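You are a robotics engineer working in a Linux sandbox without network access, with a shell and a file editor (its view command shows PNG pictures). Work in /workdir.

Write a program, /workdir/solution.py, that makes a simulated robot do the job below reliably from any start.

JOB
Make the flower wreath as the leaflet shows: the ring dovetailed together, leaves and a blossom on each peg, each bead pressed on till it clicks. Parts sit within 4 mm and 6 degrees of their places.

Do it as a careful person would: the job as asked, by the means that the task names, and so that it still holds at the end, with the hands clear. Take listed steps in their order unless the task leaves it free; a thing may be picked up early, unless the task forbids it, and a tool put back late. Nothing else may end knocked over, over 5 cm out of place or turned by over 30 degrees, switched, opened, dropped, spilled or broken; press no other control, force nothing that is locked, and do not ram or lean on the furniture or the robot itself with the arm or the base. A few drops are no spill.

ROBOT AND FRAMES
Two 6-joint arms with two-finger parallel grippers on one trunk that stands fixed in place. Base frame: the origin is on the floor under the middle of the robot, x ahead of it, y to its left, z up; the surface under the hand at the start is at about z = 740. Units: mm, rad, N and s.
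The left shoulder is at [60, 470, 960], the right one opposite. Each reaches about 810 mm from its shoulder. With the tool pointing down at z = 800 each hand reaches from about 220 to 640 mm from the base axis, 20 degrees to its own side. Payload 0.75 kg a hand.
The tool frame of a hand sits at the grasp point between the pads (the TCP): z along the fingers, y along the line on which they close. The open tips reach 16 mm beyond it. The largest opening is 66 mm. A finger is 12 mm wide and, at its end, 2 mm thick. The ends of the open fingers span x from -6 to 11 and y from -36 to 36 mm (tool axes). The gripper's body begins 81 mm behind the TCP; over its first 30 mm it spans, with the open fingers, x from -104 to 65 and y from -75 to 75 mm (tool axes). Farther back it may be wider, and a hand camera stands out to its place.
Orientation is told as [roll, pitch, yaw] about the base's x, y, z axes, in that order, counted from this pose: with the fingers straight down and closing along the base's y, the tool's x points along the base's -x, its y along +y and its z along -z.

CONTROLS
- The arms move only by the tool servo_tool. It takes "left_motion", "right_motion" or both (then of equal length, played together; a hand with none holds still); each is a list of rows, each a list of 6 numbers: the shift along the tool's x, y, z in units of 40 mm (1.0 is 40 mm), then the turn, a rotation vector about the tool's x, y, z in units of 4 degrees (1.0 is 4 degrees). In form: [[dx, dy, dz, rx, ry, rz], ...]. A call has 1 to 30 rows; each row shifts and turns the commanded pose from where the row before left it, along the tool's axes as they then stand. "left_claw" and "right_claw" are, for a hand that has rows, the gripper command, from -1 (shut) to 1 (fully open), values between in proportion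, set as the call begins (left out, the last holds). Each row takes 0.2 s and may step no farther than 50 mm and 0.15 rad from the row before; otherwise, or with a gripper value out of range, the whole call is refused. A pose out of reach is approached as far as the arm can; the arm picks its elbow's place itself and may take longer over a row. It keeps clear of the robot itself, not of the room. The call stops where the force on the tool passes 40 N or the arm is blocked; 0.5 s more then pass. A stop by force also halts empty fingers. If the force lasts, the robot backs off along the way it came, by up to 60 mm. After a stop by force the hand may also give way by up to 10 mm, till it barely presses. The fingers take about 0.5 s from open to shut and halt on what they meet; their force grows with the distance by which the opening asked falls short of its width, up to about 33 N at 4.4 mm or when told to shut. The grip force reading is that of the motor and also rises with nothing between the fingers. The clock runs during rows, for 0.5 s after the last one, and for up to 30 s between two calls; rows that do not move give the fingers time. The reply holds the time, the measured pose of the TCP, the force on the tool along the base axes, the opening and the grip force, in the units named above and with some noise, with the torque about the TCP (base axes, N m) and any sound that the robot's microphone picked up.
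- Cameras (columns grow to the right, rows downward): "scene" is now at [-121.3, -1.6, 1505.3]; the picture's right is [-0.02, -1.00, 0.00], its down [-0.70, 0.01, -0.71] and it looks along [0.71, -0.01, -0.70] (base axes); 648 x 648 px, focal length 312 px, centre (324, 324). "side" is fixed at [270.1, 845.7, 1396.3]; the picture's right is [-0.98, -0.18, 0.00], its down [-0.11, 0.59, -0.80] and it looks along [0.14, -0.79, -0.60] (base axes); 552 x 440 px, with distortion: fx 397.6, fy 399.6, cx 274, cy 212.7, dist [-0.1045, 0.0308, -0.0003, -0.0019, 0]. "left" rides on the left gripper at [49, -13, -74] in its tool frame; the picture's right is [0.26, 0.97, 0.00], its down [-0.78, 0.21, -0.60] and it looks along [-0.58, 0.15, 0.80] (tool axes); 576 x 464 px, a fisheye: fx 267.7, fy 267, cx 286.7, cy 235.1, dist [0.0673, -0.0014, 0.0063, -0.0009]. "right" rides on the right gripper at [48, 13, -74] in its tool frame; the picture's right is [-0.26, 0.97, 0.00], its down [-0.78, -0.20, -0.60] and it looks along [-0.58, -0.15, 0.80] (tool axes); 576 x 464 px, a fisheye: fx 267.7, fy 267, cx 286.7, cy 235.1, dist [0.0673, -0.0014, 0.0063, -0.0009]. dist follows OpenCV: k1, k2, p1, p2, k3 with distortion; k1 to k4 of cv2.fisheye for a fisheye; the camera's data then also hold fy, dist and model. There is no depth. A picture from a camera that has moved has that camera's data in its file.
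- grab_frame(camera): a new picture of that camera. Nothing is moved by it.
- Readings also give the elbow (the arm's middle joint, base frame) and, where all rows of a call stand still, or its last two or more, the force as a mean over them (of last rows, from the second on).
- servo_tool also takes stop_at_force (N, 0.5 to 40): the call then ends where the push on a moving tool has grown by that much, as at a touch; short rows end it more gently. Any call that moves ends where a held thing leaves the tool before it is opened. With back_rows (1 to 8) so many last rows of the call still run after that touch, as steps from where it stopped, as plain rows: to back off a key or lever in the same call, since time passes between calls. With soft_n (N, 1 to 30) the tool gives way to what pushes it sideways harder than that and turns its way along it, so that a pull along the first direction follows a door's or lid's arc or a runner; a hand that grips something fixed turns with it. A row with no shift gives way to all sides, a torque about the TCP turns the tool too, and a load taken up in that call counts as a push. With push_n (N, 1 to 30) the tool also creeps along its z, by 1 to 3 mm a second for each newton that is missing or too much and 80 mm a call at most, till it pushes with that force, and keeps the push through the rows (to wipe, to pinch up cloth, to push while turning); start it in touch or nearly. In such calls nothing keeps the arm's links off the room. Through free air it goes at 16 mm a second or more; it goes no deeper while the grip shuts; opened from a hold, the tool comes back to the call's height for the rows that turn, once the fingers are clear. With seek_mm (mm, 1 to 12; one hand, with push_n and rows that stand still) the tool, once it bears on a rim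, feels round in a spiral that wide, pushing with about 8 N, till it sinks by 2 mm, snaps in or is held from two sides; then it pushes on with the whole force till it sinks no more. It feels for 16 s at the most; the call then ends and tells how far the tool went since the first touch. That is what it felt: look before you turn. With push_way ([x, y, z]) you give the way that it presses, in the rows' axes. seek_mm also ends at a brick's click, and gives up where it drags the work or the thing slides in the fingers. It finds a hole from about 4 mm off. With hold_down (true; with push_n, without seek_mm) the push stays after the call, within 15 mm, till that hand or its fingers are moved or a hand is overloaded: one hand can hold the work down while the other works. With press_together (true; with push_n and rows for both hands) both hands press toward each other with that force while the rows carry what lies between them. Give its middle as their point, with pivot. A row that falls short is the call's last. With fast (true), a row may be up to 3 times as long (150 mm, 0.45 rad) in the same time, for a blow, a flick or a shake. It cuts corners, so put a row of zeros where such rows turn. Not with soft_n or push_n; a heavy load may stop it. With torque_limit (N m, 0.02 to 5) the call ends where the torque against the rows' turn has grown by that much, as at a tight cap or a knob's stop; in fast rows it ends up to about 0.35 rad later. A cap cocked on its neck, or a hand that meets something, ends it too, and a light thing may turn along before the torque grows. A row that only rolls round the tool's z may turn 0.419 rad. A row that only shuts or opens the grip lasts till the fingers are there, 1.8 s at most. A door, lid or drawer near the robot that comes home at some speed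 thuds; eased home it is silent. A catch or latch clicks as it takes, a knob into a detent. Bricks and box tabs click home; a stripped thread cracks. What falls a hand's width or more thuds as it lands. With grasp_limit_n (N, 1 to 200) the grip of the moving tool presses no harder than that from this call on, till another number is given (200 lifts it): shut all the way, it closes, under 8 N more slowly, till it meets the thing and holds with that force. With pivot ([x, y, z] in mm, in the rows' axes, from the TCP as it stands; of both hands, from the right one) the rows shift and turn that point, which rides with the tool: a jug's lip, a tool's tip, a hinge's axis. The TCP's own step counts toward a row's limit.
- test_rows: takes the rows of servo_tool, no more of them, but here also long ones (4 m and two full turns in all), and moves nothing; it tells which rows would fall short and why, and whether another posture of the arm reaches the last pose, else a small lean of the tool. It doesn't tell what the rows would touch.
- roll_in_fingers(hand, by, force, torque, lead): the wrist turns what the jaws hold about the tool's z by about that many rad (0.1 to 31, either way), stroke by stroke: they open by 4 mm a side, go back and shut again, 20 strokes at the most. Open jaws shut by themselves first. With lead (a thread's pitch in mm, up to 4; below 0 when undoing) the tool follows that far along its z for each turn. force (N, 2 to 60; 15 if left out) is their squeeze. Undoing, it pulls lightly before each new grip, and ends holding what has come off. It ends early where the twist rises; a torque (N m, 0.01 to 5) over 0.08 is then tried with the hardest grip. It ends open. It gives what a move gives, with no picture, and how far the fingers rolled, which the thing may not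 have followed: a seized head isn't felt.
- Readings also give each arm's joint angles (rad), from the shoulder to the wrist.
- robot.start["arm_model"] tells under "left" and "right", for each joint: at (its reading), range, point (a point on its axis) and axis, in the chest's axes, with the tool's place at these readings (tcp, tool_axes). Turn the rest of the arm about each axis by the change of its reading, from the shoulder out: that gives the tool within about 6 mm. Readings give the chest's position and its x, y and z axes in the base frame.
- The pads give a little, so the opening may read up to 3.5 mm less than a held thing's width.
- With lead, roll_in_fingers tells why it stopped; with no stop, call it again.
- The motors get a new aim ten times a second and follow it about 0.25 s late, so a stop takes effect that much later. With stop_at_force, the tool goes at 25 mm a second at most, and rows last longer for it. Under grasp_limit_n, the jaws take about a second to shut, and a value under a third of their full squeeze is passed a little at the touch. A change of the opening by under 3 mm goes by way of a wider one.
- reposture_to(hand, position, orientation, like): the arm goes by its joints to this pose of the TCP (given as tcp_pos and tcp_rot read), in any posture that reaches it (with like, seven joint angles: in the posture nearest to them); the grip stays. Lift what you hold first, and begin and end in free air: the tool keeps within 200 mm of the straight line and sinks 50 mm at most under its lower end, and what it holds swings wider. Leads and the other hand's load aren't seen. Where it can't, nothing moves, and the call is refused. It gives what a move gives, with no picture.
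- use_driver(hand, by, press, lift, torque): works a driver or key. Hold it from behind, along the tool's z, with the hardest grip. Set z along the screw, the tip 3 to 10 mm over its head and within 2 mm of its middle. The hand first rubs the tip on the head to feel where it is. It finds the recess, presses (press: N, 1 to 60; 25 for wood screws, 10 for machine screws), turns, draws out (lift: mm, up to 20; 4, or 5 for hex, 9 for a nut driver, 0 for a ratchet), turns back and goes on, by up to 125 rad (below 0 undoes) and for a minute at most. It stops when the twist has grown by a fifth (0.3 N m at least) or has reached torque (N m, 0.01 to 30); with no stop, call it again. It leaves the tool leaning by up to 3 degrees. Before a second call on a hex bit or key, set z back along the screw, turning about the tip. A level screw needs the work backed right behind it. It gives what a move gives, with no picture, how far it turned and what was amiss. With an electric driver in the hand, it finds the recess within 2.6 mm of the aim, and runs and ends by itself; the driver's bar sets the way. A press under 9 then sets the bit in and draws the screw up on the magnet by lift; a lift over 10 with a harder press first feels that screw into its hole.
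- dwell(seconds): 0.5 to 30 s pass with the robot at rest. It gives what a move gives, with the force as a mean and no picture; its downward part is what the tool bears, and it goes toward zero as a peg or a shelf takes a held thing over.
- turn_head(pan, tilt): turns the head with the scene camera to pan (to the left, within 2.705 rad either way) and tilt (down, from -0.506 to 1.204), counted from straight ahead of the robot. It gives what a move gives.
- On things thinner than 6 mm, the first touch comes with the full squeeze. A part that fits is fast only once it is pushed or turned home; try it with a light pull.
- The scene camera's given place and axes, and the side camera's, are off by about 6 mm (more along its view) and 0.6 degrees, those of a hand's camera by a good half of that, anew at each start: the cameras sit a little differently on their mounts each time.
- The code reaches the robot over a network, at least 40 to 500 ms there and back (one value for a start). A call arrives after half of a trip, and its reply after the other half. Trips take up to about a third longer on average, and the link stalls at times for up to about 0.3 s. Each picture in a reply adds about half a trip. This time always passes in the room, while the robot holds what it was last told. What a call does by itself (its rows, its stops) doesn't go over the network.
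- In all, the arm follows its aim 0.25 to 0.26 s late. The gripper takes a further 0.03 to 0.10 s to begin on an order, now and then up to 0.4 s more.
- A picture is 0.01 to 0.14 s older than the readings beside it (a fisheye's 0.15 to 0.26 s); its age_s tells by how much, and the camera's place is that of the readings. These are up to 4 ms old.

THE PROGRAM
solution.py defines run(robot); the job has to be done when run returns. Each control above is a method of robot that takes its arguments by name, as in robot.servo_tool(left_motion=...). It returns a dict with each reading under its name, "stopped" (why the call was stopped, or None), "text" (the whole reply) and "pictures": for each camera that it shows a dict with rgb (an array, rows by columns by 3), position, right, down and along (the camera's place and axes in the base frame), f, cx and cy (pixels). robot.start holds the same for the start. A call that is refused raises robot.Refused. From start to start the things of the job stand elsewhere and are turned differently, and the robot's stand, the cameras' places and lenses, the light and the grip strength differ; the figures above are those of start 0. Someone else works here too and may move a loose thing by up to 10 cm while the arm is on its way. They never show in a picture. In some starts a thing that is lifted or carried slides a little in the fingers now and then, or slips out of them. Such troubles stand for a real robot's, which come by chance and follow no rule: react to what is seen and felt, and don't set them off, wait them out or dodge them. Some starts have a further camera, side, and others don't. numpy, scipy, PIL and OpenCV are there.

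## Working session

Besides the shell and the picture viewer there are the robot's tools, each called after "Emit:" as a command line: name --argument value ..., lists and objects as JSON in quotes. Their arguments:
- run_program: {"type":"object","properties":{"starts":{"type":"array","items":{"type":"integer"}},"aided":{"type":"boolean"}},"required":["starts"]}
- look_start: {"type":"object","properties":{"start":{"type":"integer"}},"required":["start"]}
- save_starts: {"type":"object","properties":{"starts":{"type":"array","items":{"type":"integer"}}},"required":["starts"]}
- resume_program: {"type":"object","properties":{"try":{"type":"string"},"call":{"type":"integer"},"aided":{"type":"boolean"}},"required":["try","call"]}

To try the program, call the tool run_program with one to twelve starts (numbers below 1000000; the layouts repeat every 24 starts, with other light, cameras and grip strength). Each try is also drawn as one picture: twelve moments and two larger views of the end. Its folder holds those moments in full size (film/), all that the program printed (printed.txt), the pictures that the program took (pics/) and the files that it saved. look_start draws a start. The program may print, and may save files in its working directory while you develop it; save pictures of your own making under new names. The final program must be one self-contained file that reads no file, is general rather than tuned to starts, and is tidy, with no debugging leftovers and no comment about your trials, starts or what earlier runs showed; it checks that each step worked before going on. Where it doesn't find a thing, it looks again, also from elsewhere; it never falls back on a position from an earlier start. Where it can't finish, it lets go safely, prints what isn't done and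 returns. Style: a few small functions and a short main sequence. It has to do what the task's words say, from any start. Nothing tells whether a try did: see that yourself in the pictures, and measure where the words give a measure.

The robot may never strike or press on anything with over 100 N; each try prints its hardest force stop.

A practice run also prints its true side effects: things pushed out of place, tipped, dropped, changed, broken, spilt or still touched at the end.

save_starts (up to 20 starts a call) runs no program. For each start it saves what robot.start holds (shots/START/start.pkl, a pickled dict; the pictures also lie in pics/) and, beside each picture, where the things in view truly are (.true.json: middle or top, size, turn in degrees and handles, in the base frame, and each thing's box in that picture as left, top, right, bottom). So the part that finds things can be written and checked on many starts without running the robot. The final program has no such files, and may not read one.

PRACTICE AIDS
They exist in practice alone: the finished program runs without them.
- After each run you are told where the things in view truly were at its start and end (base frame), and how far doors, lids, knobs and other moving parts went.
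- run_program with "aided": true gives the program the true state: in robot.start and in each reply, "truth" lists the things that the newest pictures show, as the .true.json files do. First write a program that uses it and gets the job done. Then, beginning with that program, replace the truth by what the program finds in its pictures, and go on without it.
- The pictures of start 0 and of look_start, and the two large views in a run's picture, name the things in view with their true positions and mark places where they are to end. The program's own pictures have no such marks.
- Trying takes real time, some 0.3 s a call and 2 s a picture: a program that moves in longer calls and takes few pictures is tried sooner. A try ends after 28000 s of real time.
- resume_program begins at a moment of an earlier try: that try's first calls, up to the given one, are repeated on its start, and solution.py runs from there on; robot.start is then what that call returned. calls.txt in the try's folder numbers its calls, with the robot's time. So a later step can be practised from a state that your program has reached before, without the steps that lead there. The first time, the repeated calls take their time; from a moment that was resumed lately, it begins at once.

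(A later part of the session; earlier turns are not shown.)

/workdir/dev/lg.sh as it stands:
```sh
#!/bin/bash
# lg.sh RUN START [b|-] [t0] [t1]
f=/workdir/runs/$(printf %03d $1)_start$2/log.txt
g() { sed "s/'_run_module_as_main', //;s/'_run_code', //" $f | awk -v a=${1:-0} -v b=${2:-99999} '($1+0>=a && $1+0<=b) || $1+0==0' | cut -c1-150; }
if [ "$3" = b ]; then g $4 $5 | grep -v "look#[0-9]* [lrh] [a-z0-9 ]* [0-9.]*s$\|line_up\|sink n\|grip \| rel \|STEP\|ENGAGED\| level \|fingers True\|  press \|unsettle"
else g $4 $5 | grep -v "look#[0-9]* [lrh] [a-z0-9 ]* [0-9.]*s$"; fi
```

```bash
cd /workdir && cat src/h_main.py && cat dev/debug.py && cat dev/short.py
```

```text
# ------------------------------------------------------------------------------ the job

def leads(world, last):
    """Gives places to look for lacking parts: the last known, what the head sees, then all over the table."""
    yield from last
    make_way(world, None)
    view = world.head.view()
    world.hide_leaflet(view)
    yield from (T[:3, 3] for _, T in world.sightings(view, *PARTS_AREA))
    sweep = at_height(grid((-150, -400), (210, 680), 180) + world.boards[0].at[:2], TABLE)
    yield from sweep.transpose(1, 0, 2).reshape(-1, 3)[::-1]


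def gather(world, kinds, last=()):
    """Looks about until no part of these kinds is lacking, or all places are tried."""
    places = enumerate(leads(world, last))
    while world.lacking() & set(kinds) and (place := next(places, None)):
        turn, at = place
        world.look(inspect(world, at, 110, -np.sign(at[1]) * (0.5, 2.2, -1)[turn % 3]))


def find_again(world, thing):
    """Seeks a thing that did not show where it was thought to be."""
    at = np.r_[thing.at[:2], TABLE]
    if thing in world.wreath.values():
        if any(thing in world.look(inspect(world, at, 100, heading), thing) for heading in (0, 1.5, -1.5)):
            return
        if len(world.ring()) == 6 and LAYERS[thing.kind] == 0 or thing.clicked:
            return
        strike_off(world, thing)
    world.parts.remove(thing)
    gather(world, [thing.kind], [at] * 3)


def strike_off(world, thing):
    """The thing, and what sits on it, no longer counts as a part of the wreath."""
    for (kind, k), part in list(world.wreath.items())[::-1]:
        if thing in world.stack(k) and LAYERS[kind] >= LAYERS[thing.kind]:
            del world.wreath[kind, k]


def recover(world):
    """Gets the hands free and clear after a mishap, and finds what has gone astray."""
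    for arm in world.arms:
        if arm.held and arm.opening < 1.4:
            world.lost.add(arm.held)
            world.detach(arm)
        if not arm.parked:
            travel(world, arm, arm.hand())
            arm.reposture(arm.joints_for(raised(arm.hand(), 15)))
        if arm.held:
            set_down(world, arm, nearest_spot(world, arm))
    while world.lost:
        find_again(world, world.lost.pop())


def attempt(action, world, *arguments):
    """Tells whether the action went through. After a mishap it makes ready for another try."""
    for turn in range(5):
        try:
            recover(world) if turn else action(world, *arguments)
            return turn == 0
        except Trouble as trouble:
            print(f"Mishap: {trouble}.")
    return False


def check_wreath(world):
    """Has a fresh look at parts that seem to have left their places, and strikes off those that have."""
    for (_, k), thing in list(world.wreath.items())[::-1]:
        if thing in world.stack(k) and not world.stack(k)[-1].clicked and not in_place(world, thing, k):
            world.shake([thing], NUDGE)
            world.expect(inspect(world, thing.at, 70), thing)
            if not in_place(world, thing, k):
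                strike_off(world, thing)


def open_places(world, kind, bow):
    """About where the parts of this kind that are still loose will go, by number."""
    bow = world.wreath["bow", 0].T if ("bow", 0) in world.wreath else bow
    return {k: bow @ round_ring(k * pi / 3) @ SEATS[kind] for k in PLACES[kind] if (kind, k) not in world.wreath}


def advance(world, kind, k, bow):
    """Does the next thing toward getting a part of this kind into place number k."""
    ring, things = world.ring(), [thing for thing in world.loose() if thing.kind == kind]
    for thing in things:
        if in_place(world, thing, k):
            world.wreath[kind, k] = thing
            return check_wreath(world)
    if not any(thing.failures < 4 for thing in things):
        return gather(world, [kind])
    goal = seat_of(ring, kind, k) if k or {1, 5} & set(ring) else bow
    blockers = in_the_way(world, kind, goal, world.loose())
    thing = choose(world, things, [goal] + [T for j, T in open_places(world, kind, bow).items() if j != k], blockers)
    first = next((other for other in blockers if other is not thing), thing)
    if first.kind == "bead" and not first.misfits and not first.inspected:
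        first.inspected = True
        return world.expect(inspect(world, first.at, 50), first)
    if first is not thing:
        goals = list(open_places(world, first.kind, bow).values()) or [goal]
        return lay_down(world, move_aside(world, first, goals, for_long=True))
    move = direct_moves(world, thing, [goal])[0]
    if tipped(thing, thing.T) or move.cost > DETOUR * (1 + thing.detours):
        thing.detours += not tipped(thing, thing.T)
        return lay_down(world, move_aside(world, thing, [goal]))
    pick(world, move)
    if goal is bow:
        set_down(world, move.arm, goal)
    elif LAYERS[kind] == 0:
        dovetail(world, move.arm, k)
    else:
        thread(world, move.arm, k, SEATS[kind] @ inv(goal) @ move.goal)


def steps_left(world, last=5):
    """The places that are still empty, in the leaflet's order. The ring is closed at number last."""
    steps = [("bow", 0)] + [("segment", k) for k in (*range(1, last), *range(5, last - 1, -1))]
    steps += [(kind, k) for layer in (["leaf"] * 5, BLOSSOM_ORDER, ["bead"] * 5) for k, kind in enumerate(layer, 1)]
    return [step for step in steps if step not in world.wreath]


def look_round(world):
    """Finds the boards with the head and the parts with the hands."""
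    if not world.fixtures:
        make_way(world, None)
        if not any(world.survey(pan, tilt) for pan, tilt in ((0.1, 0.5), (0.1, 0.8), (-0.2, 0.65))):
            raise Trouble("the head does not see the mat")
    for arm in world.arms[::-1]:
        get_bearings(world, arm)
    gather(world, SETS)
    world.mark_stands()


def run(robot):
    world = World(robot)
    if any(attempt(look_round, world) for _ in range(3)):
        bow, last = plan_ring(world)
        tries = collections.Counter()
        while (steps := steps_left(world, last)) and tries[steps[0]] < 20:
            tries[steps[0]] += 1
            attempt(advance, world, *steps[0], bow)
    attempt(make_way, world, None)
    for kind, k in steps_left(world):
        print(f"Not done: the {kind} at place {k}, counted round the ring from the bow.")
import pickle as _pk, time as _time, traceback as _tb, zlib as _zl
np.set_printoptions(precision=1,suppress=True,linewidth=200)
_G=dict(clock=0,pic=0,calls=0,truth=None,snaps=[],moves=[],fits=[],world=None)
_out=open('log.txt','w');_print=print
def print(*a): str(a[0]).startswith('Mishap') or _print(*a,file=_out,flush=True)
def _say(*a): print('%4.0f'%_G['clock'],*a)
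def _f(T): return '(%.1f %.1f %.1f y%.1f t%.1f)'%(*T[:3,3],np.degrees(yaw_of(T)),np.degrees(tilt_of(T)))
def _s(s): return '[%.1f %.1f %.1f|%.1f %.1f %.1f]'%(*s[:3],*np.degrees(s[3:]))
def _name(t):
    w=_G['world'];return t.kind[:2]+str((w.of_kind(t.kind)+[t]).index(t))
class _Robot:
    def __init__(s,r): s.r=r;s.start=r.start;s.Refused=r.Refused
    def __getattr__(s,n):
        def call(**k):
            o=getattr(s.r,n)(**k);_G['calls']+=1;_G['clock']=o.get('clock',_G['clock']);_G['truth']=o.get('truth');_G['reply']=o
            if n=='grab_frame': _G['pic']+=1;_G['meta']={a:b for a,b in o['pictures'][k['camera']].items() if a!='rgb'}
            if _G['clock']>_CAP: raise RuntimeError('time cap')
            if o.get('stopped'): _say('STOPPED',o['stopped'])
            for l in o['text'].split('\n'):
                if n!='grab_frame' and not l.startswith(('left_','right_','clock','chest','head pan','left joints allow','right joints allow')): _say('TEXT',l[:150])
            return o
        return call
def _state(w,P=True):
    return dict(P=_zl.compress(np.triu(w.belief.P).tobytes(),1) if P else None,n=len(w.belief.P),things=[(t.kind,t.T.copy(),t.holder.side if t.holder else None,getattr(t,'span',None),g,{k:(v.copy() if k=='misfits' else v) for k,v in vars(t).items() if k not in('T','solids','holder','span','views')}) for g in('boards','parts','fixtures') for t in getattr(w,g)],
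        cams=[{k:(v.copy() if hasattr(v,'copy') else v) for k,v in vars(a).items() if k not in('robot','belief','held')} for a in [w.head]+w.arms],middle=getattr(w,'middle',None),extra=dict(wreath={k:_name(t) for k,t in w.wreath.items()}))
def _wrap(owner,name,after=None,before=None):
    g=globals()
    if not owner and name not in g: return
    f=getattr(owner,name) if owner else g[name]
    def h(*a,**k):
        if before: before(*a,**k)
        r=f(*a,**k)
        if after: after(r,*a,**k)
        return r
    if owner: setattr(owner,name,h)
    else: g[name]=h
def _pre_study(w,cam,view,wanted=()): _G['pre']=_state(w);_G['t']=_time.process_time()
def _post_study(seen,w,cam,view,wanted=()):
    _G['snaps'].append(dict(pic=_G['pic'],meta=_G['meta'],cam=getattr(cam,'side','head'),pre=_G['pre'],post=_state(w,False),wanted=[_name(t) for t in wanted],seen=[_name(t) for t in seen],truth=_G['truth'],call=_G['calls']))
    _say(' look#%d'%_G['pic'],getattr(cam,'side','head')[0],' '.join(sorted(_name(t) for t in seen)),*['MISS '+_name(t) for t in wanted if t not in seen],'%.1fs'%(_time.process_time()-_G['t']))
_wrap(World,'study',_post_study,_pre_study)
_wrap(World,'__init__',lambda r,w,*a:_G.update(world=w))
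_wrap(World,'survey',lambda r,w,*a:_say('survey',r and _f(w.boards[0].T)))
_wrap(World,'discover',lambda r,w,*a:r and _G.get('planned') and _say('NEW',*[_name(t)+_f(t.T) for t in r]))
_wrap(None,'gather',lambda r,w,*a:_say('gathered, lacking',w.lacking()),lambda w,*a:_say('GATHER',w.lacking()))
_wrap(None,'strike_off',None,lambda w,t:_say('STRIKE',_name(t),_f(t.T)))
_wrap(World,'unsettle',None,lambda w,t,c:t in w.parts and (c[0,0]>50 or t in w.wreath.values()) and _say('  unsettle',_name(t),'%.0f'%c[0,0]**.5))
_wrap(Arm,'find_fingers',lambda r,a,v:_say('fingers',r,_s(step_to(inv(TIPS)@a.given_mount,a.mount))))
def _pre_follow(a,path,*x,**k): _G['mv']=dict(side=a.side,q0=a.q.copy(),c0=a.command.copy(),trim=a.trim.copy(),goal=path[-1].copy(),n=len(path),t=_G['clock'])
def _post_follow(r,a,*x,**k):
    if _G.get('press') is not None: _say('  press',a.hand()[:3,3]-_G['press'][:3,3],np.degrees(step_to(_G['press'],a.hand())[3:]),'F',_G['reply'].get(a.side+'_ft_force'),'w',a.opening)
    _G['moves'].append(dict(_G['mv'],q=a.q.copy(),c=a.command.copy(),force=_G['reply'].get(a.side+'_ft_force'),moment=_G['reply'].get(a.side+'_moment')))
_wrap(Arm,'follow',_post_follow,_pre_follow)
_wrap(Arm,'grip',lambda r,a,o:_say(' grip %.1f -> %.1f'%(o,a.opening)))
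_wrap(None,'plan_ring',lambda r,w:_G.update(planned=1) or _say('ring',_f(r[0]),r[1],'errors',[np.degrees(a.errors[:6]) for a in w.arms]))
_wrap(None,'grasp',None,lambda w,m:_say('PICK call',_G['calls'],_name(m.thing),m.arm.side,'cost %.1f w%.0f'%(m.cost,m.width),_f(m.thing.T),'lean %.0f'%np.degrees(np.arcsin((m.thing.T@m.grasp)[2,0])),'at',m.grasp[:3,3],'to',_f(m.goal)))
def _pre_line(*a,**k): _G['c']=_G['calls']
_wrap(None,'line_up',lambda r,a,h,t,p=((0,0,0),),*x,**k:_say(' line_up','n',_G['calls']-_G['c'],'off %.2f %.1f'%offset(a,h,p)),_pre_line)
_wrap(None,'sink',lambda r,a,h,*x,**k:_say(' sink n',_G['calls']-_G['c'],'off %.2f %.1f'%offset(a,h)),_pre_line)
_wrap(None,'advance',None,lambda w,kind,k,b:_G.get('step')!=(kind,k) and (_G.update(step=(kind,k)) or _say('STEP',kind,k)))
_MAXT=6
def _trouble(s,t):
    Exception.__init__(s,t);_say('TROUBLE',t[:110],[f.name for f in _tb.extract_stack() if f.name not in('h','run','attempt','<module>','_trouble','main','_run_module_as_main','_run_code')][-5:]);_G['troubles']=_G.get('troubles',0)+1;_G['eng']=None
    if _G['troubles']>_MAXT: raise RuntimeError('too many troubles')
Trouble.__init__=_trouble
_wrap(None,'engage',lambda *a,**k:(_G.update(eng=None),_say(' ENGAGED')),lambda w,a,seat,entry,tol,p=((0,0,0),),**k:_G.update(eng=(a,seat,p)))
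def _post_look(r,w,arm,*x):
    if _G.get('eng') and arm.held:
        a,seat,p=_G['eng'];D=inv(seat())@a.held.pose;_say('   rel',_s(np.r_[(apply(D,p)-p).mean(0),step_to(np.eye(4),D)[3:]]),'j3 %.2f'%a.q[2])
_wrap(World,'look',_post_look)
def _post_go(r,w,arm,goal):
    t=_G['go'];ring=w.ring();c=[(norm(s[:3]),k,s) for k,g in ring.items() if g is not t for sp in spins(t.kind) for S in ([round_ring(pi/3),round_ring(-pi/3)] if t.kind=='segment' else [SEATS[t.kind]]) for s in [step_to(g.T@S@sp,t.T)] if abs(s[5])<pi/len(spins(t.kind))+.01 and norm(s[:3])<20]
    _say('PUT',_name(t),_f(t.T),*['%d%s'%(k,_s(s)) for _,k,s in c])
_wrap(None,'let_go',_post_go,lambda w,a,g:_G.update(go=a.held,eng=None))
def _post_bead(r,w,b,c,v): _G.get('planned') and _say(' bead',_name(b),r,_f(b.T),*['%.2f'%(m[0]-m[1:].min()) for m in b.misfits])
_wrap(World,'measure_bead',_post_bead)
def _pre_level(w,t,z,*a):
    if _G.get('planned'): _say(' level',_name(t),'%.1f t%.1f'%(t.at[2]-z,np.degrees(tilt_of(t.T))))
_wrap(World,'level',None,_pre_level)
_wrap(None,'press_home',lambda r,w,a:_G.update(press=None) or _say('PRESSED',a.held.clicked,_f(a.held.pose)),lambda w,a:_G.update(press=a.hand()) or _say('PRESS call',_G['calls'],_f(a.held.pose)))
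_CAP=3000
_run=run
def run(robot):
    try: _run(_Robot(robot))
    except Exception: print(_tb.format_exc()[-900 if 'time cap' not in _tb.format_exc() and 'many troub' not in _tb.format_exc() else -20:])
    _say('END calls',_G['calls'],'pics',_G['pic'],'cpu %.0f'%_time.process_time())
    _pk.dump(dict(snaps=_G['snaps'],moves=_G['moves'],npic=_G['pic']),open('log.pkl','wb'))
_CAP=640
_steps=steps_left
def steps_left(w,last=5):
    n=int(w.robot.start['left_tcp_pos'][0]);k=1 if n//2%2 else 5
    if n%2: return _steps(w,last)
    return [s for s in [('bow',0),('segment',k),('leaf',k),('blue',k),('bead',k),('segment',6-k),('bead',6-k)] if s not in w.wreath]
```

```bash
cd /workdir && cat src/f_plan.py
```

```text
# ----------------------------------------------------------------------------- planning

# Where a part can be held: a frame whose x runs from finger to finger, the width there, and a penalty.
HOLDS = {
    "bow": [(raised(round_ring(radians(angle)), 3), 42, abs(angle) / 30) for angle in (-12, 12, -22, 22)],
    "segment": [(raised(round_ring(radians(angle)), 3), 42, abs(angle) / 30) for angle in (0, -11, 11, -22, 22)]
               + [(pose((0, 0, 16), k * pi / 4 * UP), 6, 20) for k in range(4)],
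    "leaf": [(about("z", pi / 2), 20.4, 0)] + [(pose((x, 0, 0), pi / 2 * UP), 44.5, 0.7) for x in (-27, 27)],
    "bead": [(pose((0, 0, -2.5), (k + 4) * pi / 8 * UP), 16, 0) for k in range(8)],
    **{hue: [(spin @ pose((2.5, 0, -1.3)), 50, 0) for spin in spins(hue)] for hue in BLOSSOM_ORDER},
}
LEANS = radians([-42, -32, -22, -11, 0, 11, 21, 30, 37])
FINGER_GAP = 4.5
DETOUR = 9
Move = collections.namedtuple("Move", "cost arm thing grasp width goal")


def tipped(thing, T):
    return thing.kind == "bead" and tilt_of(T) > 0.8


def grasps(thing, T, ground):
    """All grasps of a thing that lies at T: the hand's poses in its frame, the widths and the penalties."""
    frame, holds, found = np.eye(4), HOLDS[thing.kind], []
    if tipped(thing, T):
        frame, holds = about("y", -tilt_of(T)), holds[:1] + [(hold, width, 25) for hold, width, _ in holds[1:]]
    for (hold, width, penalty), side, lean in itertools.product(holds, (-1, 1), LEANS):
        slant = np.sin(lean)
        lift = max(2.5 * abs(slant), min(0, ground - T[2, 3]) + 0.5 + 5 * abs(slant) - hold[2, 3])
        tips = pose((-4 * slant * (thing.kind in SYMMETRY), 0, lift), (0, lean, 0))
        found.append((frame @ hold @ about("z", side * pi / 2) @ tips @ DOWN, width, penalty + 4 * (lean - 0.15) ** 2))
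    return [np.array(column) for column in zip(*found)]


def hand_points(width):
    """Points on all that the fingers sweep as they shut on this width, and round the gripper's body."""
    finger = np.array([(x, y, -back) for back in (0, 4, 9, 15, 22, 30, 40, 55, 70)
                       for x in np.linspace(-5 - back / 3, 5 + back / 4, 4)
                       for y in (back / 10, FINGER_GAP + 1.7 + 0.45 * back)])
    body = [(x, y, z) for x, z, half in ((-112, -112, 30), (-90, -114, 30), (-35, -90, 80), (25, -90, 80),
                                         (60, -72, 30), (75, -86, 30)) for y in np.arange(-half, half + 1, 10)]
    return np.vstack(both_fingers(finger, width) + [body])


def clearance(world, points, things):
    """For each row of points, how near it comes to the table or one of the things. Height counts more."""
    room = 3 * (points[..., 2] - TABLE).min(1)
    low, high = points.min(1), points.max(1)
    for thing in things:
        near = norm(np.clip(thing.at, low, high) - thing.at, axis=1) < thing.size + 15
        if near.any():
            local = apply(inv(thing.T), points[near])
            for solid in thing.solids:
                distance = np.maximum(solid.beside(local), 3 * (local[..., 2] - solid.high))
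                room[near] = np.minimum(room[near], distance.min(1))
    return room


def effort(world, arm, thing, hands, widths, among=True):
    """What it costs to hold the thing with each of these hand poses; infinite where that cannot be done."""
    shape, hands = hands.shape[:-2], hands.reshape(-1, 4, 4)
    cost, widths = arm.strain(hands), np.broadcast_to(widths, shape).ravel()
    others = [other for other in world.boards + world.fixtures + world.parts if other is not thing]
    for width in set(widths[np.isfinite(cost)]) if among else ():
        alike = np.flatnonzero(np.isfinite(cost) & (widths == width))
        for some in np.array_split(alike, 1 + len(alike) // 1000):
            room = clearance(world, apply(hands[some], hand_points(width)), others)
            cost[some] += np.where(room > -1, 4 * np.exp(-room.clip(-1) / 1.2), np.inf)
    return cost.reshape(shape)


def blindness(world, thing, goals, hands):
    """For each goal and grasp of a segment, how badly the camera would show the joints to be made."""
    costs = np.zeros((len(goals), len(hands)))
    ring = [segment.at for segment in world.ring().values() if thing.solids[0] is BOARD and segment is not thing]
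    ahead = {way: apply(inv(hands), joint(way))[..., 0].mean(1) for way in (-1, 1)}
    for cost, goal in zip(costs, goals if ring else ()):
        ways = [way for way in (-1, 1) if norm(ring - (goal @ round_ring(way * pi / 3))[:3, 3], axis=1).min() < 12]
        if len(ways) == 1:
            cost += np.interp(ahead[ways[0]], (-30, -5, 5, 35, 52, 62), (14, 7, 0, 0.5, 4.5, 14))
        elif ways:
            cost += np.interp(np.maximum(*ahead.values()), (10, 28, 40, 52, 62), (8, 0, 0.5, 2.5, 14))
    return costs


def put_effort(world, arm, thing, turned, hands, widths, among):
    """What it costs to put the thing down, for each goal, each of its like turns and each grasp."""
    return (1.5 * effort(world, arm, thing, raised(turned, 2)[:, :, None] @ hands, widths, among)
            + blindness(world, thing, turned[:, 0], hands)[:, None])


def like_turns(thing, goals):
    """For each goal the poses that are as good."""
    places = np.array([pose(goal[:3, 3]) for goal in goals])[:, None]
    return places @ spins(thing.kind) @ inv(places) @ np.array(goals)[:, None]


def direct_moves(world, thing, goals, among=True):
    """For each goal the cheapest way to carry the thing there in one grasp.

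    With among the hand keeps clear of what lies about the goals now.
    """
    hands, widths, penalties = grasps(thing, thing.T, world.ground(thing.at[None])[0])
    turned = like_turns(thing, goals)
    costs = np.full((len(goals), 2, turned.shape[1], len(hands)), np.inf)
    for side, arm in enumerate(world.arms):
        pick = penalties + effort(world, arm, thing, thing.T @ hands, widths)
        good = np.isfinite(pick)
        if good.any():
            costs[:, side][..., good] = pick[good] + put_effort(world, arm, thing, turned, hands[good], widths[good], among)
    best = [np.unravel_index(cost.argmin(), cost.shape) for cost in costs]
    return [Move(cost.min(), world.arms[side], thing, hands[k], widths[k], goal[spin])
            for cost, goal, (side, spin, k) in zip(costs, turned, best)]


def free_spots(world, thing, for_long=False):
    """Level poses on the mat or a tray with room round the thing; for_long, clear of the ring's place too."""
    places = at_height(grid((326, -400), (660, 600), 22).reshape(-1, 2), TABLE)
    places[:, 2] = world.ground(places) - thing.solids[0].low
    yaws = np.arange(0, 2 * pi / len(spins(thing.kind)) - 0.01, pi / 6)
    spots = np.array([pose(at, yaw * UP) for at in places for yaw in yaws])
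    rim = thing.solids[0].rim[::5]
    points = apply(spots, at_height(np.vstack([disc(24), rim + 12 * unit(rim), rim / 2]), thing.solids[0].low))
    step = world.ground(points) - points[..., 2]
    others = [other for other in world.boards + world.fixtures + world.parts if other is not thing]
    good = (step[:, :16].min(1) > -1) & (step.max(1) < 1) & (points[:, 0, 2] > TABLE + 1)
    if for_long:
        good &= abs(norm(points[..., :2] - world.middle, axis=-1) - RING).min(1) > 38
    return spots[good][clearance(world, points[good] + 5 * UP, others) > 6]


def move_aside(world, thing, goals, for_long=False):
    """The cheapest move to a free spot from which the thing can go on to one of the goals."""
    spots = free_spots(world, thing, for_long)
    if tipped(thing, thing.T):
        return turn_bead(world, thing, spots)
    hands, widths, penalties = grasps(thing, np.eye(4), thing.solids[0].low)
    ends = {arm: penalties + put_effort(world, arm, thing, like_turns(thing, goals), hands, widths, not for_long).min((0, 1))
            for arm in world.arms}
    for among in (False, True):
        onward = [(ends[arm] + effort(world, arm, thing, spots[:, None] @ hands, widths, among)).min(1) for arm in ends]
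        moves = direct_moves(world, thing, spots, among)
        order = np.argsort(np.min(onward, axis=0).clip(0, 3 * DETOUR) + [move.cost / 2 for move in moves])
        spots = spots[order[:24]]
    return moves[order[0]]


def turn_bead(world, bead, spots):
    """The move that brings a tipped bead as near to upright as one grasp allows."""
    spots = spots[::1 + len(spots) // 40]
    moves = [move for tilt in (0.1, 0.3, 0.5, pi / 2, 2) if tilt < tilt_of(bead.T) + 0.3
             for move in direct_moves(world, bead, raised(spots, bead_height(tilt) - bead_height(0)) @ about("y", tilt))]
    return min(moves, key=lambda move: move.cost + 15 * tilt_of(move.goal))


def direct_costs(world, things, goals):
    """A table of what it costs to bring each thing to each goal; a detour is the dearest way."""
    return np.reshape([min(move.cost, DETOUR) for thing in things for move in direct_moves(world, thing, goals, False)],
                      (-1, len(goals)))


def choose(world, things, goals, blockers):
    """The one of these like things that should go to the first goal, when the others go to the other goals."""
    costs = direct_costs(world, things, goals)
    costs[:, 0] += [norm(thing.at[:2] - world.middle) / 200 + thing.failures ** 2 - 6 * (thing in blockers) - 1000
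                    for thing in things]
    return things[linear_sum_assignment(costs.T)[1][0]]


def nearest_spot(world, arm):
    """A free spot for what the arm holds, which it reaches with little effort."""
    thing = arm.held
    lie = about("y", tilt_of(thing.pose) * tipped(thing, thing.pose))
    spots = like_turns(thing, free_spots(world, thing) @ lie).reshape(-1, 4, 4)
    costs = arm.strain(spots @ inv(thing.T)) + norm(spots[:, :3, 3] - thing.at, axis=1) / 100
    some = np.argsort(costs)[:100]
    return spots[some[np.argmin(costs[some] + effort(world, arm, thing, raised(spots[some], 2) @ inv(thing.T), arm.opening))]]


def plan_ring(world):
    """The bow's pose that leaves the least awkward work, and the number of the place to fill last."""
    mat = world.of_kind("mat")[0]
    world.middle = apply(mat.T, (-40, np.clip(-mat.at[1], -8, 8), 0))[:2]
    places = [pose((*world.middle, MAT), radians(10 * k) * UP) @ pose((RING, 0, 0)) for k in range(36)]
    total = np.zeros(36)
    for kind in SETS:
        costs = direct_costs(world, world.of_kind(kind), [place @ SEATS[kind] for place in places])
        for turn in range(36):
            table = costs[:, (turn + 6 * np.array(PLACES[kind])) % 36]
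            total[turn] += table[linear_sum_assignment(table)].sum()
    bow = places[total.argmin()]
    hands, _, penalties = grasps(Thing("segment", pose()), pose(), 0)
    return bow, min(PLACES["segment"], key=lambda k: (
        penalties + world.arms[0].strain(bow @ round_ring(k * pi / 3) @ hands)).min())


def gap_in(ring, k):
    """The pose that the neighbours ask of segment number k."""
    poses = [ring[(k + way) % 6].T @ round_ring(-way * pi / 3) for way in (-1, 1) if (k + way) % 6 in ring]
    return flat(stepped(poses[0], step_to(poses[0], poses[-1]) / 2), MAT)


def seat_of(ring, kind, k):
    """The pose that the ring asks of the part of this kind at place number k."""
    return gap_in(ring, k) if LAYERS[kind] == 0 else flat(ring[k].T, MAT) @ SEATS[kind]


def in_place(world, thing, k):
    """Whether the thing sits where it belongs at place number k. The bow alone just lies level on the ring's line."""
    ring = world.ring()
    if LAYERS[thing.kind]:
        return thing.sits(seat_of(ring, thing.kind, k))
    beside = [j % 6 for j in (k - 1, k + 1) if j % 6 in ring]
    if thing.kind == "bow" and not beside:
        return thing.sits(flat(thing.T, MAT)) and norm(apply(thing.T, (-RING, 0, 0))[:2] - world.middle) < 20
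    return any(thing.sits(gap_in({j: ring[j]}, k)) for j in beside)


def in_the_way(world, kind, goal, things):
    """Those of the things that lie on this place or where the fingers need room."""
    solid = SHAPES[kind][0]
    margin = solid.rim + 10 * solid.ways[:, [1, 0]] * (1, -1)
    points = apply(flat(goal, MAT), at_height(np.vstack([margin, solid.rim, solid.rim / 2]), 2))[None]
    return [thing for thing in things if clearance(world, points, [thing])[0] < 7]
```

```bash
cd /workdir && cat src/e_world.py
```

```text
# --------------------------------------------------------------------- where things are

class Belief:
    """One Kalman filter over the small errors of all that is estimated."""

    def __init__(self):
        self.P, self.nodes = np.zeros((0, 0)), []

    def add(self, node, covariance):
        node.span = np.arange(len(covariance)) + len(self.P)
        self.P = np.pad(self.P, (0, len(covariance)))
        self.nodes.append(node)
        self.loosen(node.span, covariance)

    def loosen(self, span, covariance):
        self.P[np.ix_(span, span)] += covariance

    def fade(self, span, kept, covariance):
        """Keeps a share of these errors and draws the remainder anew."""
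        self.P[span] *= kept
        self.P[:, span] *= kept
        self.loosen(span, (1 - kept ** 2) * covariance)

    def rows(self, *terms):
        """The matrix that sums up (node, slopes) terms."""
        H = np.zeros((6, len(self.P)))
        for node, slopes in terms:
            H[:, node.span] += slopes
        return H

    def replace(self, span, H):
        """From now on these errors stand for H times the errors."""
        self.P[span] = H @ self.P
        self.P[:, span] = self.P @ H.T

    def learn(self, H, weight, pull, noise=0):
        """Takes in a measurement of H times the errors, given in information form."""
        gain = self.P @ H.T @ inv(np.eye(6) + weight @ (H @ self.P @ H.T + noise))
        self.P -= gain @ weight @ (H @ self.P)
        self.P = (self.P + self.P.T) / 2
        for node in self.nodes:
            node.correct(gain[node.span] @ pull)


class Thing:
    """Something on the table. While an arm holds it, T counts from that arm's hand."""

    def __init__(self, kind, T):
        self.kind, self.T, self.solids, self.holder = kind, T, SHAPES[kind], None
        self.detours, self.failures, self.clicked, self.inspected, self.misfits = 0, 0, False, False, []
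        self.size = norm(self.solids[0].outline, axis=1).max()

    def correct(self, change):
        self.T = stepped(self.T, change)

    @property
    def pose(self):
        return self.holder.hand() @ self.T if self.holder else self.T

    @property
    def at(self):
        return self.pose[:3, 3]

    def sits(self, seat):
        """Whether it rests in this place, and a bead only once it has clicked."""
        off = inv(seat) @ self.pose
        if self.kind == "bead":
            return self.clicked and norm(off[:2, 3]) < 30
        period = 2 * pi / len(spins(self.kind))
        twist = abs((yaw_of(off) + period / 2) % period - period / 2)
        level = tilt_of(off) < (0.045 if self.solids[0] is BOARD else 0.09)
        return norm(off[:2, 3]) < 3.5 and abs(off[2, 3]) < 2.9 and twist < 0.08 and level


NUDGE, SHOVE = spread(1.5, 0.7, 1, 1.5), spread(10, 4, 7, 20)


class World:
    """The things on the table, and the cameras that keep track of them.

    wreath holds the parts that sit in their places, by kind and number round the ring.
    """

    def __init__(self, robot):
        self.robot, self.belief = robot, Belief()
        self.head = Head(robot, self.belief)
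        self.arms = [Arm(robot, self.belief, side) for side in ("left", "right")]
        self.boards, self.parts, self.fixtures = [], [], []
        self.middle, self.wreath, self.lost = np.zeros(2), {}, set()

    def of_kind(self, kind):
        return [thing for thing in self.boards + self.parts + self.fixtures if thing.kind == kind]

    def ground(self, points, parts=()):
        """The height of table, mat, tray or one of these parts under the points."""
        heights = [TABLE + (board.solids[0].beside(apply(inv(board.T), points)) < 5) * board.solids[0].high
                   for board in self.boards]
        heights += [(solid.beside(apply(inv(part.T), points)) < 0) * (part.at[2] + solid.high)
                    for part in parts for solid in part.solids if type(solid) is Plate and solid.hue]
        return np.max(heights, axis=0)

    def seen_from(self, camera, thing):
        """How the errors shift the thing against the camera."""
        terms = [] if thing.holder else [(camera, -adjoint(inv(thing.T) @ camera.eye()) @ camera.slopes())]
        return self.belief.rows((thing, np.eye(6)), *terms)

    def enter(self, kind, T, camera):
        """Adds a thing that the camera shows about at T."""
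        thing = Thing(kind, T)
        (self.parts if kind in SETS else self.boards).append(thing)
        self.belief.add(thing, spread(60, 10, 8, 30))
        sight = unit(apply(inv(T), camera.eye()[:3, 3]))
        blur = spread(2, 2, 90, 4)
        blur[:3, :3] += np.outer(sight, sight) * (25 if kind in SETS else 1e4)
        self.belief.learn(self.seen_from(camera, thing), inv(blur), np.zeros(6))
        return thing

    def level(self, thing, z, doubt=0.3):
        """The thing is known to lie flat at this height."""
        weight = inv(spread(1e4, doubt, doubt / 2, 1e4))
        self.belief.learn(self.belief.rows((thing, np.eye(6))), weight, weight @ step_to(thing.T, flat(thing.T, z)))

    def shake(self, things, covariance):
        """The things may have moved as one body, about the first of them."""
        slopes = np.vstack([adjoint(inv(thing.T) @ things[0].T) for thing in things])
        self.belief.loosen(np.concatenate([thing.span for thing in things]), slopes @ covariance @ slopes.T)

    def attach(self, thing, arm):
        self.belief.replace(thing.span, self.seen_from(arm, thing))
        thing.T, thing.holder, arm.held = inv(arm.hand()) @ thing.T, arm, thing
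        self.shake([thing], spread(1.5, 1, 3, 3))

    def detach(self, arm):
        thing = arm.held
        thing.T, thing.holder, arm.held = thing.pose, None, None
        thing.inspected, thing.misfits = False, []
        self.inherit(thing, arm)

    def inherit(self, thing, camera):
        """The thing's pose was known against the camera alone, so it takes on the camera's errors."""
        slopes = adjoint(inv(thing.T) @ camera.eye()) @ camera.slopes()
        self.belief.replace(thing.span, self.belief.rows((thing, np.eye(6)), (camera, slopes)))

    def anchor(self, arm):
        """The first look of a hand's camera: at its own fingers, the felt's colour and the boards."""
        view, hand = arm.view(), arm.hand()
        if not arm.find_fingers(view):
            return False
        view.T = arm.eye()
        arm.hide_hand(view)
        view.cast = self.felt_colour(view)
        turns = radians(grid([-14] * 3, [14] * 3, 2).reshape(-1, 3))
        errors = hand @ np.array([pose(turn=-turn) for turn in turns]) @ inv(hand)
        scores = sum(view.contrast(board.solids[0], errors @ board.T) for board in self.boards)
        arm.learn_hand(np.r_[0, 0, 0, turns[scores.argmax()]], spread(14, 14, 1.5, 1.5))
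        if sum(self.measure(board, arm, view, NUDGE / 100) for board in 2 * self.boards) < 3:
            self.belief.loosen(arm.span, arm.DOUBT)
            return False
        self.belief.loosen(arm.span, 0.01 * arm.DOUBT)
        view.cast = arm.cast = self.felt_colour(view)
        self.study(arm, view)
        return True

    def look(self, arm, *wanted):
        """Takes a picture with the hand and gives the things that it shows. The wanted are sought harder."""
        view = arm.view()
        arm.hide_hand(view)
        return self.study(arm, view, wanted)

    def expect(self, arm, thing):
        seen = self.look(arm, thing)
        if thing not in seen:
            self.miss(thing)
        return seen

    def miss(self, thing):
        self.lost.add(thing)
        raise Trouble(f"the {thing.kind} does not show where it was")

    def ring(self):
        return {k: thing for (kind, k), thing in self.wreath.items() if LAYERS[kind] == 0}

    def stack(self, k):
        """Segment number k and the parts that sit on it, from below."""
        return [thing for (_, j), thing in self.wreath.items() if j == k]

    def loose(self):
        return [thing for thing in self.parts if thing not in self.wreath.values()]

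    def lacking(self):
        """The kinds of which too few are known. What can never be grasped does not count."""
        return {kind for kind in SETS if sum(thing.failures < 4 for thing in self.of_kind(kind)) < SETS[kind]}

    def jolt(self):
        """A touch may have shifted the wreath, each of its parts, and what the hands hold."""
        if self.wreath:
            self.shake(list(self.wreath.values()), spread(0.8, 0, 0, 0.4))
        for stack in map(self.stack, self.ring()):
            self.shake(stack, spread(0.3, 0.02, 0.02, 0.4) / len(stack) ** 2)
            for thing in stack[1:]:
                self.shake([thing], spread(0.07, 0.02, 0.02, 0.3 if thing.kind == "leaf" else 1))
        for arm in self.arms:
            if arm.held:
                self.shake([arm.held], spread(0.2, 0.3, 1.5, 0.3))

    def unsettle(self, thing, covariance):
        """The thing has moved. If it is a part of the wreath, then most likely the whole wreath has."""
        if thing in self.wreath.values():
            locked = LAYERS[thing.kind] < 2
            self.shake(sorted(self.wreath.values(), key=lambda part: part is not thing),
                       covariance * (1, 1, 0, 0, 0, locked))
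            covariance = NUDGE / 10 + covariance * (0, 0, 0.3, 0.3, 0.3, not locked)
        self.shake([thing], covariance)

    def study(self, arm, view, wanted=()):
        """Measures the things in a picture, the nearest first, and seeks lacking ones. Gives those found."""
        view.T = arm.eye()
        self.hide_leaflet(view)
        eye, seen = view.T[:3, 3], set()
        things = sorted(self.parts + self.boards, key=lambda thing: (thing in self.boards, norm(thing.at - eye)))
        things = [thing for thing in things if thing in wanted or unit(eye - thing.at)[2] > 0.4]
        beads = {thing for thing in wanted if thing.kind == "bead" and not thing.holder}
        for thing in things + things:
            if thing not in seen | beads and self.measure(thing, arm, view):
                seen.add(thing)
        built = [thing for thing in things if thing in self.wreath.values() and thing.kind != "bead"]
        for thing in (*wanted, *built[:3]):
            if thing not in seen | beads and (thing in wanted or seen.isdisjoint(built)):
                seen |= {thing} if self.measure(thing, arm, view, SHOVE) else set()
        seen |= {bead for bead in beads if self.measure_bead(bead, arm, view)}
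        self.lost -= seen
        return seen | (set() if arm.held else self.discover(arm, view))

    def hide_leaflet(self, view):
        for leaflet in self.of_kind("leaflet"):
            cv2.fillPoly(view.blind, [np.int32(view.pixels(at_height(leaflet.solids[0].rim * 0.86, 0), leaflet.T))], 1)

    def covers(self, thing):
        """The solids that may hide the thing, with their poses."""
        at = thing.at
        return [(solid, other.pose) for other in self.parts
                if other is not thing and norm(other.at - at) < thing.size + other.size + (90 if other.holder else 30)
                for solid in other.solids]

    def guesses(self, thing, view, reach):
        """Poses from which to seek a thing that may be this far from its estimate."""
        T, twins = thing.pose, [other.at for other in self.of_kind(thing.kind) if other is not thing]
        found = [None]
        if reach > 7 and view.shown_share(thing.solids[0], T) > 0.5:
            found += [guess for score, guess in search(view, thing.kind, T[:2, 3] - reach, T[:2, 3] + reach, T[2, 3], 2)
                      if score > 0.2 and all(norm(at - guess[:3, 3]) > 12 for at in twins)]
        if reach > 7 and thing.holder:
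            found += [thing.holder.hand() @ pose((0, 0, slide), (0, swing, 0)) @ thing.T
                      for slide in (0, 4) for swing in np.arange(-0.6, 0.7, 0.12)]
        if thing.kind == "bead":
            return [None] + [pose(guess[:3, 3] - T[:3, 3]) @ T for guess in found[1:]]
        return found

    def measure(self, thing, arm, view, slack=None):
        """Fits the thing to the picture and learns from that. slack is how far it may have moved."""
        view.T, T = arm.eye(), thing.pose
        shown = view.shown_share(thing.solids[0], T)
        if shown < 0.15:
            return False
        H = self.seen_from(arm, thing)
        doubt = H @ self.belief.P @ H.T + (0 if slack is None else slack)
        reach = 2.5 * np.sqrt(doubt[0, 0] + doubt[1, 1])
        twin = min((norm(other.at - T[:3, 3]) for other in self.of_kind(thing.kind) if other is not thing), default=1e3)
        if reach > 7 and slack is None and (shown < 0.5 or twin < 1.3 * reach):
            return False
        fit = best_fit(view, thing.solids, T, doubt + NUDGE, self.covers(thing), self.guesses(thing, view, reach),
                       thorough=slack is not None)
        if fit.hits < 18 or fit.share < (0.45 if thing.kind in ("mat", "tray", "bead") else 0.68 if reach > 7 else 0.6):
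            return False
        noise = spread(1.5, 3, 0.7, 0.4) if thing in self.boards else spread(0.15, 0.25, 0.4, 0.15)
        if thing.kind == "bead":
            sight = apply(inv(T), view.T[:3, 3]) / 5
            noise = spread(0.3, 0.3, 60, 60) + np.pad(np.outer(sight, sight), (0, 3))
        surprise = fit.step @ fit.weight @ solve(np.eye(6) + (doubt + noise) @ fit.weight, fit.step)
        if slack is not None or surprise > 30:
            self.unsettle(thing, NUDGE if slack is None else slack)
        self.belief.learn(H, fit.weight, fit.pull, noise)
        return True

    def measure_bead(self, bead, arm, view):
        """Finds a loose bead afresh, and which way up it lies. What it rests on gives its height."""
        view.T, at = arm.eye(), bead.at
        eye, twins = view.T[:3, 3], [other.at for other in self.of_kind("bead") if other is not bead]
        places = [T[:3, 3] for score, T in search(view, "bead", at[:2] - 30, at[:2] + 30, at[2], 3) if score > 0.4
                  and all(norm(twin - T[:3, 3]) > min(10, norm(at - T[:3, 3])) for twin in twins)]
        if not places:
            return False
        at = min(places, key=lambda place: norm(place - at))
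        if unit(eye - at)[2] > 0.8 and norm(eye - at) < 175 and view.shown_share(BEAD, pose(at)) == 1:
            bead.misfits.append(bead_misfits(view, at) + 0.09 * (tilt_of(BEAD_LIES) > 0))
        lie = BEAD_LIES[np.mean(bead.misfits, 0).argmin() if bead.misfits else 0]
        fit = Fit(view, [BEAD], pose(at) @ lie, spread(4, 4, 1, 1), self.covers(bead), pose(at) @ lie)
        if fit.hits < 16:
            return False
        at, flats = fit.T[:3, 3], [part for part in self.parts if not part.holder]
        for _ in range(2):
            height = self.ground(at[None], flats)[0] + bead_height(tilt_of(lie))
            at = eye + (at - eye) * (height - eye[2]) / (at - eye)[2]
        bead.T = pose(at) @ lie
        self.belief.fade(bead.span, 0, spread(0.5, 0.5, 1, 1))
        self.inherit(bead, arm)
        return True

    def sightings(self, view, low, high):
        """Gives, the clearest first, the kind and the pose of what may be a lacking part in the picture."""
        layers = {LAYERS[kind] for kind in self.lacking()}
        found = [(score, kind, T) for kind in SETS if LAYERS[kind] in layers
                 for score, T in search(view, kind, low, high, RESTING[kind], SETS[kind] + 2)]
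        for score, kind, T in sorted(found, key=lambda one: -one[0]):
            if score > (0.36 if LAYERS[kind] == 0 else 0.45) and kind in self.lacking() and self.is_new(kind, T, view):
                yield kind, T

    def is_new(self, kind, T, view):
        """Whether no known part of that shape lies on the line of sight to T."""
        eye, gap = view.T[:3, 3], 0.65 * np.ptp(SHAPES[kind][0].outline, axis=0).min()
        return all(norm(np.cross(other.at - eye, unit(T[:3, 3] - eye))) > gap
                   for other in self.parts if LAYERS[other.kind] == LAYERS[kind])

    def discover(self, arm, view):
        """Enters the lacking parts whose outlines the picture shows beyond doubt. Gives them."""
        view.T, new = arm.eye(), set()
        eye = view.T[:3, 3]
        for kind, T in self.sightings(view, *np.clip([eye[:2] - 250, eye[:2] + 250], *PARTS_AREA)):
            if unit(eye - T[:3, 3])[2] > 0.6 and view.shown_share(SHAPES[kind][0], T) > 0.7:
                prior = spread(3, 3, 1, 1) if kind == "bead" else spread(8, 10, 8, 8)
                fit = best_fit(view, SHAPES[kind], T, prior, self.covers(Thing(kind, T)), [None, T], thorough=True)
                if fit.share > 0.72 and fit.hits > 25 and self.is_new(kind, fit.T, view):
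                    thing = self.enter(kind, fit.T, arm)
                    (self.measure_bead if kind == "bead" else self.measure)(thing, arm, view)
                    new.add(thing)
        return new

    def survey(self, pan, tilt):
        """Finds the mat, the trays and the leaflet with the head camera. Tells whether it did."""
        self.robot.turn_head(pan=pan, tilt=tilt)
        view = self.head.view()
        table = view.pixels(at_height(grid((300, -700), (680, 700), 8)[:, np.r_[:12, -12:0]], TABLE))
        view.cast = np.median(chroma(sample(view.rgb, table)), (0, 1)) - HUES["table"]
        score, mat = search(view, "mat", *BOARDS_AREA, TABLE, 1)[0]
        if score < 0.3:
            return False
        self.level(self.enter("mat", mat, self.head), TABLE)
        for side in (1, -1):
            beside = mat[:2, 3] + (0, 330 * side)
            tray = search(view, "tray", beside - 80, beside + 80, TABLE, 1)[0][1]
            self.level(self.enter("tray", tray, self.head), TABLE)
        view.cast = self.head.cast = self.felt_colour(view)
        back = mat[:2, 3] + (240, 0)
        foot = search(view, "foot", back - (40, 150), back + (60, 150), TABLE, 1)[0][1]
        self.fixtures.append(Thing("leaflet", foot @ pose((-20, 0, 0), (0, -pi / 3, 0)) @ pose((150, 0, 0))))
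        return True

    def mark_stands(self):
        """Adds to the trays the stands, on which the felt parts lie level, and the row of stands for the beads."""
        shelved = [thing for thing in self.parts if thing.kind in SYMMETRY and abs(thing.at[2] - RESTING[thing.kind]) < 4]
        for thing in shelved:
            self.level(thing, RESTING[thing.kind])
        for tray in self.of_kind("tray"):
            places = [apply(inv(tray.T), thing.at)[:2] for thing in shelved]
            places += [(x, 124) for x in range(-120, 121, 60) if tray.at[1] > self.boards[0].at[1]]
            tray.solids = SHAPES["tray"] + [Plate(disc(7, at), 10, 24) for at in places if abs(at[1]) < 150]

    def felt_colour(self, view):
        points = at_height(grid((-100, -90), (100, 90), 6), 10).reshape(-1, 3)
        pixels = np.vstack([view.pixels(points, tray.T) for tray in self.of_kind("tray")])
        colours = chroma(sample(view.rgb, pixels[view.shows(pixels)]))
        return np.median(colours[norm(colours - np.median(colours, 0), axis=1) < 0.12], 0)
```

```bash
cd /workdir && ls runs | tail -14 && bash dev/lg.sh 19 1 - | grep -n -E "STEP|rel|line_up|sink|ENGAGED|TROUBLE" | sed -n 1,70p
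```

```text
018_start19
018_start8
019_start0
019_start1
019_start10
019_start13
019_start19
019_start2
019_start20
019_start23
019_start3
019_start4
019_start5
019_start7
17: 131 STEP bow 0
19: 145  line_up n 2 off 0.78 2.5
20: 148  sink n 2 off 0.64 -0.4
22: 163  line_up n 1 off 0.62 1.6
23: 165  sink n 2 off 1.70 0.2
28: 185  line_up n 2 off 0.71 2.4
29: 187  sink n 1 off 1.12 -1.7
31: 200  line_up n 2 off 0.25 0.9
32: 201  sink n 1 off 0.24 0.4
37: 218  line_up n 5 off 0.74 1.1
38: 219  sink n 1 off 2.99 -0.6
40: 227  line_up n 1 off 1.64 1.1
41: 229  sink n 1 off 1.38 0.5
45: 234 STEP segment 1
47: 243  line_up n 1 off 0.39 2.0
48: 245  sink n 1 off 0.36 0.1
50: 264  line_up n 4 off 0.05 0.0
51: 266  sink n 2 off 1.35 1.5
52: 266    rel [1.2 2.2 6.8|-0.3 0.2 0.0] j3 1.55
53: 269  sink n 2 off 1.32 -0.0
54: 269    rel [1.3 2.3 4.0|-0.1 0.1 0.4] j3 1.55
55: 269  ENGAGED
56: 272  sink n 2 off 1.83 0.2
60: 277 STEP segment 5
62: 293  line_up n 3 off 0.59 1.0
63: 295  sink n 1 off 0.17 -0.2
65: 316  line_up n 7 off 0.39 2.1
66: 319  sink n 2 off 0.30 2.1
67: 319    rel [-1.3 -2.5 7.8|-0.3 -0.2 -0.7] j3 0.99
68: 322  sink n 2 off 3.27 1.5
69: 322    rel [2.1 -1.9 6.7|-0.7 -0.6 0.4] j3 1.00
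70: 322  ENGAGED
71: 326  sink n 3 off 0.89 -2.6
76: 330 STEP segment 4
78: 347  line_up n 6 off 1.60 1.8
79: 350  sink n 2 off 1.50 -2.3
81: 372  line_up n 4 off 0.51 -1.1
82: 373  sink n 1 off 0.61 1.0
83: 373    rel [1.2 -3.7 8.4|2.8 -0.5 -0.9] j3 0.93
85: 376    rel [0.2 -7.1 12.2|2.9 -0.2 1.0] j3 0.97
86: 380  line_up n 4 off 0.53 -1.0
87: 383  sink n 2 off 2.42 3.5
88: 383    rel [0.5 -1.4 9.0|4.4 -1.6 -0.1] j3 1.01
89: 385    rel [-2.2 -6.5 10.7|3.9 -0.9 0.1] j3 1.02
90: 393  line_up n 7 off 0.44 -0.0
91: 395  sink n 2 off 3.24 4.5
92: 395    rel [1.6 -2.0 10.4|5.5 -1.7 0.1] j3 1.01
93: 398    rel [-2.7 -5.5 12.3|5.5 -1.4 0.1] j3 1.04
94: 408  line_up n 9 off 0.77 -1.7
95: 411  sink n 2 off 2.26 4.7
96: 411    rel [0.6 -1.9 9.3|4.6 -1.7 0.2] j3 1.01
97: 414    rel [0.5 -6.0 13.7|4.4 -1.6 0.5] j3 1.03
98: 419  line_up n 4 off 0.53 -0.2
99: 421  sink n 2 off 2.69 4.7
100: 421    rel [1.2 -2.8 10.0|5.3 -2.2 0.8] j3 1.04
101: 423    rel [-5.7 -6.0 11.7|4.8 -1.6 1.0] j3 1.08
102: 426  line_up n 2 off 0.07 -0.9
103: 428  sink n 2 off 3.34 4.6
104: 428    rel [0.9 -2.5 9.1|4.6 -2.0 -0.4] j3 1.04
105: 430    rel [-3.1 -4.8 11.7|4.2 -1.4 -0.0] j3 1.07
106: 431  line_up n 1 off 0.21 -0.7
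107: 434  sink n 2 off 2.03 4.8
108: 434    rel [-0.4 -2.8 9.5|4.8 -1.6 0.3] j3 1.05
109: 435    rel [-2.7 -6.6 11.1|4.4 -0.9 0.5] j3 1.06
110: 437  line_up n 1 off 0.16 0.6
111: 439  sink n 2 off 2.00 4.5
112: 439    rel [1.1 -3.6 9.4|4.7 -1.7 -0.0] j3 1.06
113: 442    rel [-0.8 -7.7 13.7|4.7 -1.6 0.1] j3 1.08
114: 444  line_up n 1 off 0.52 0.2
115: 446  sink n 2 off 3.03 4.8
```

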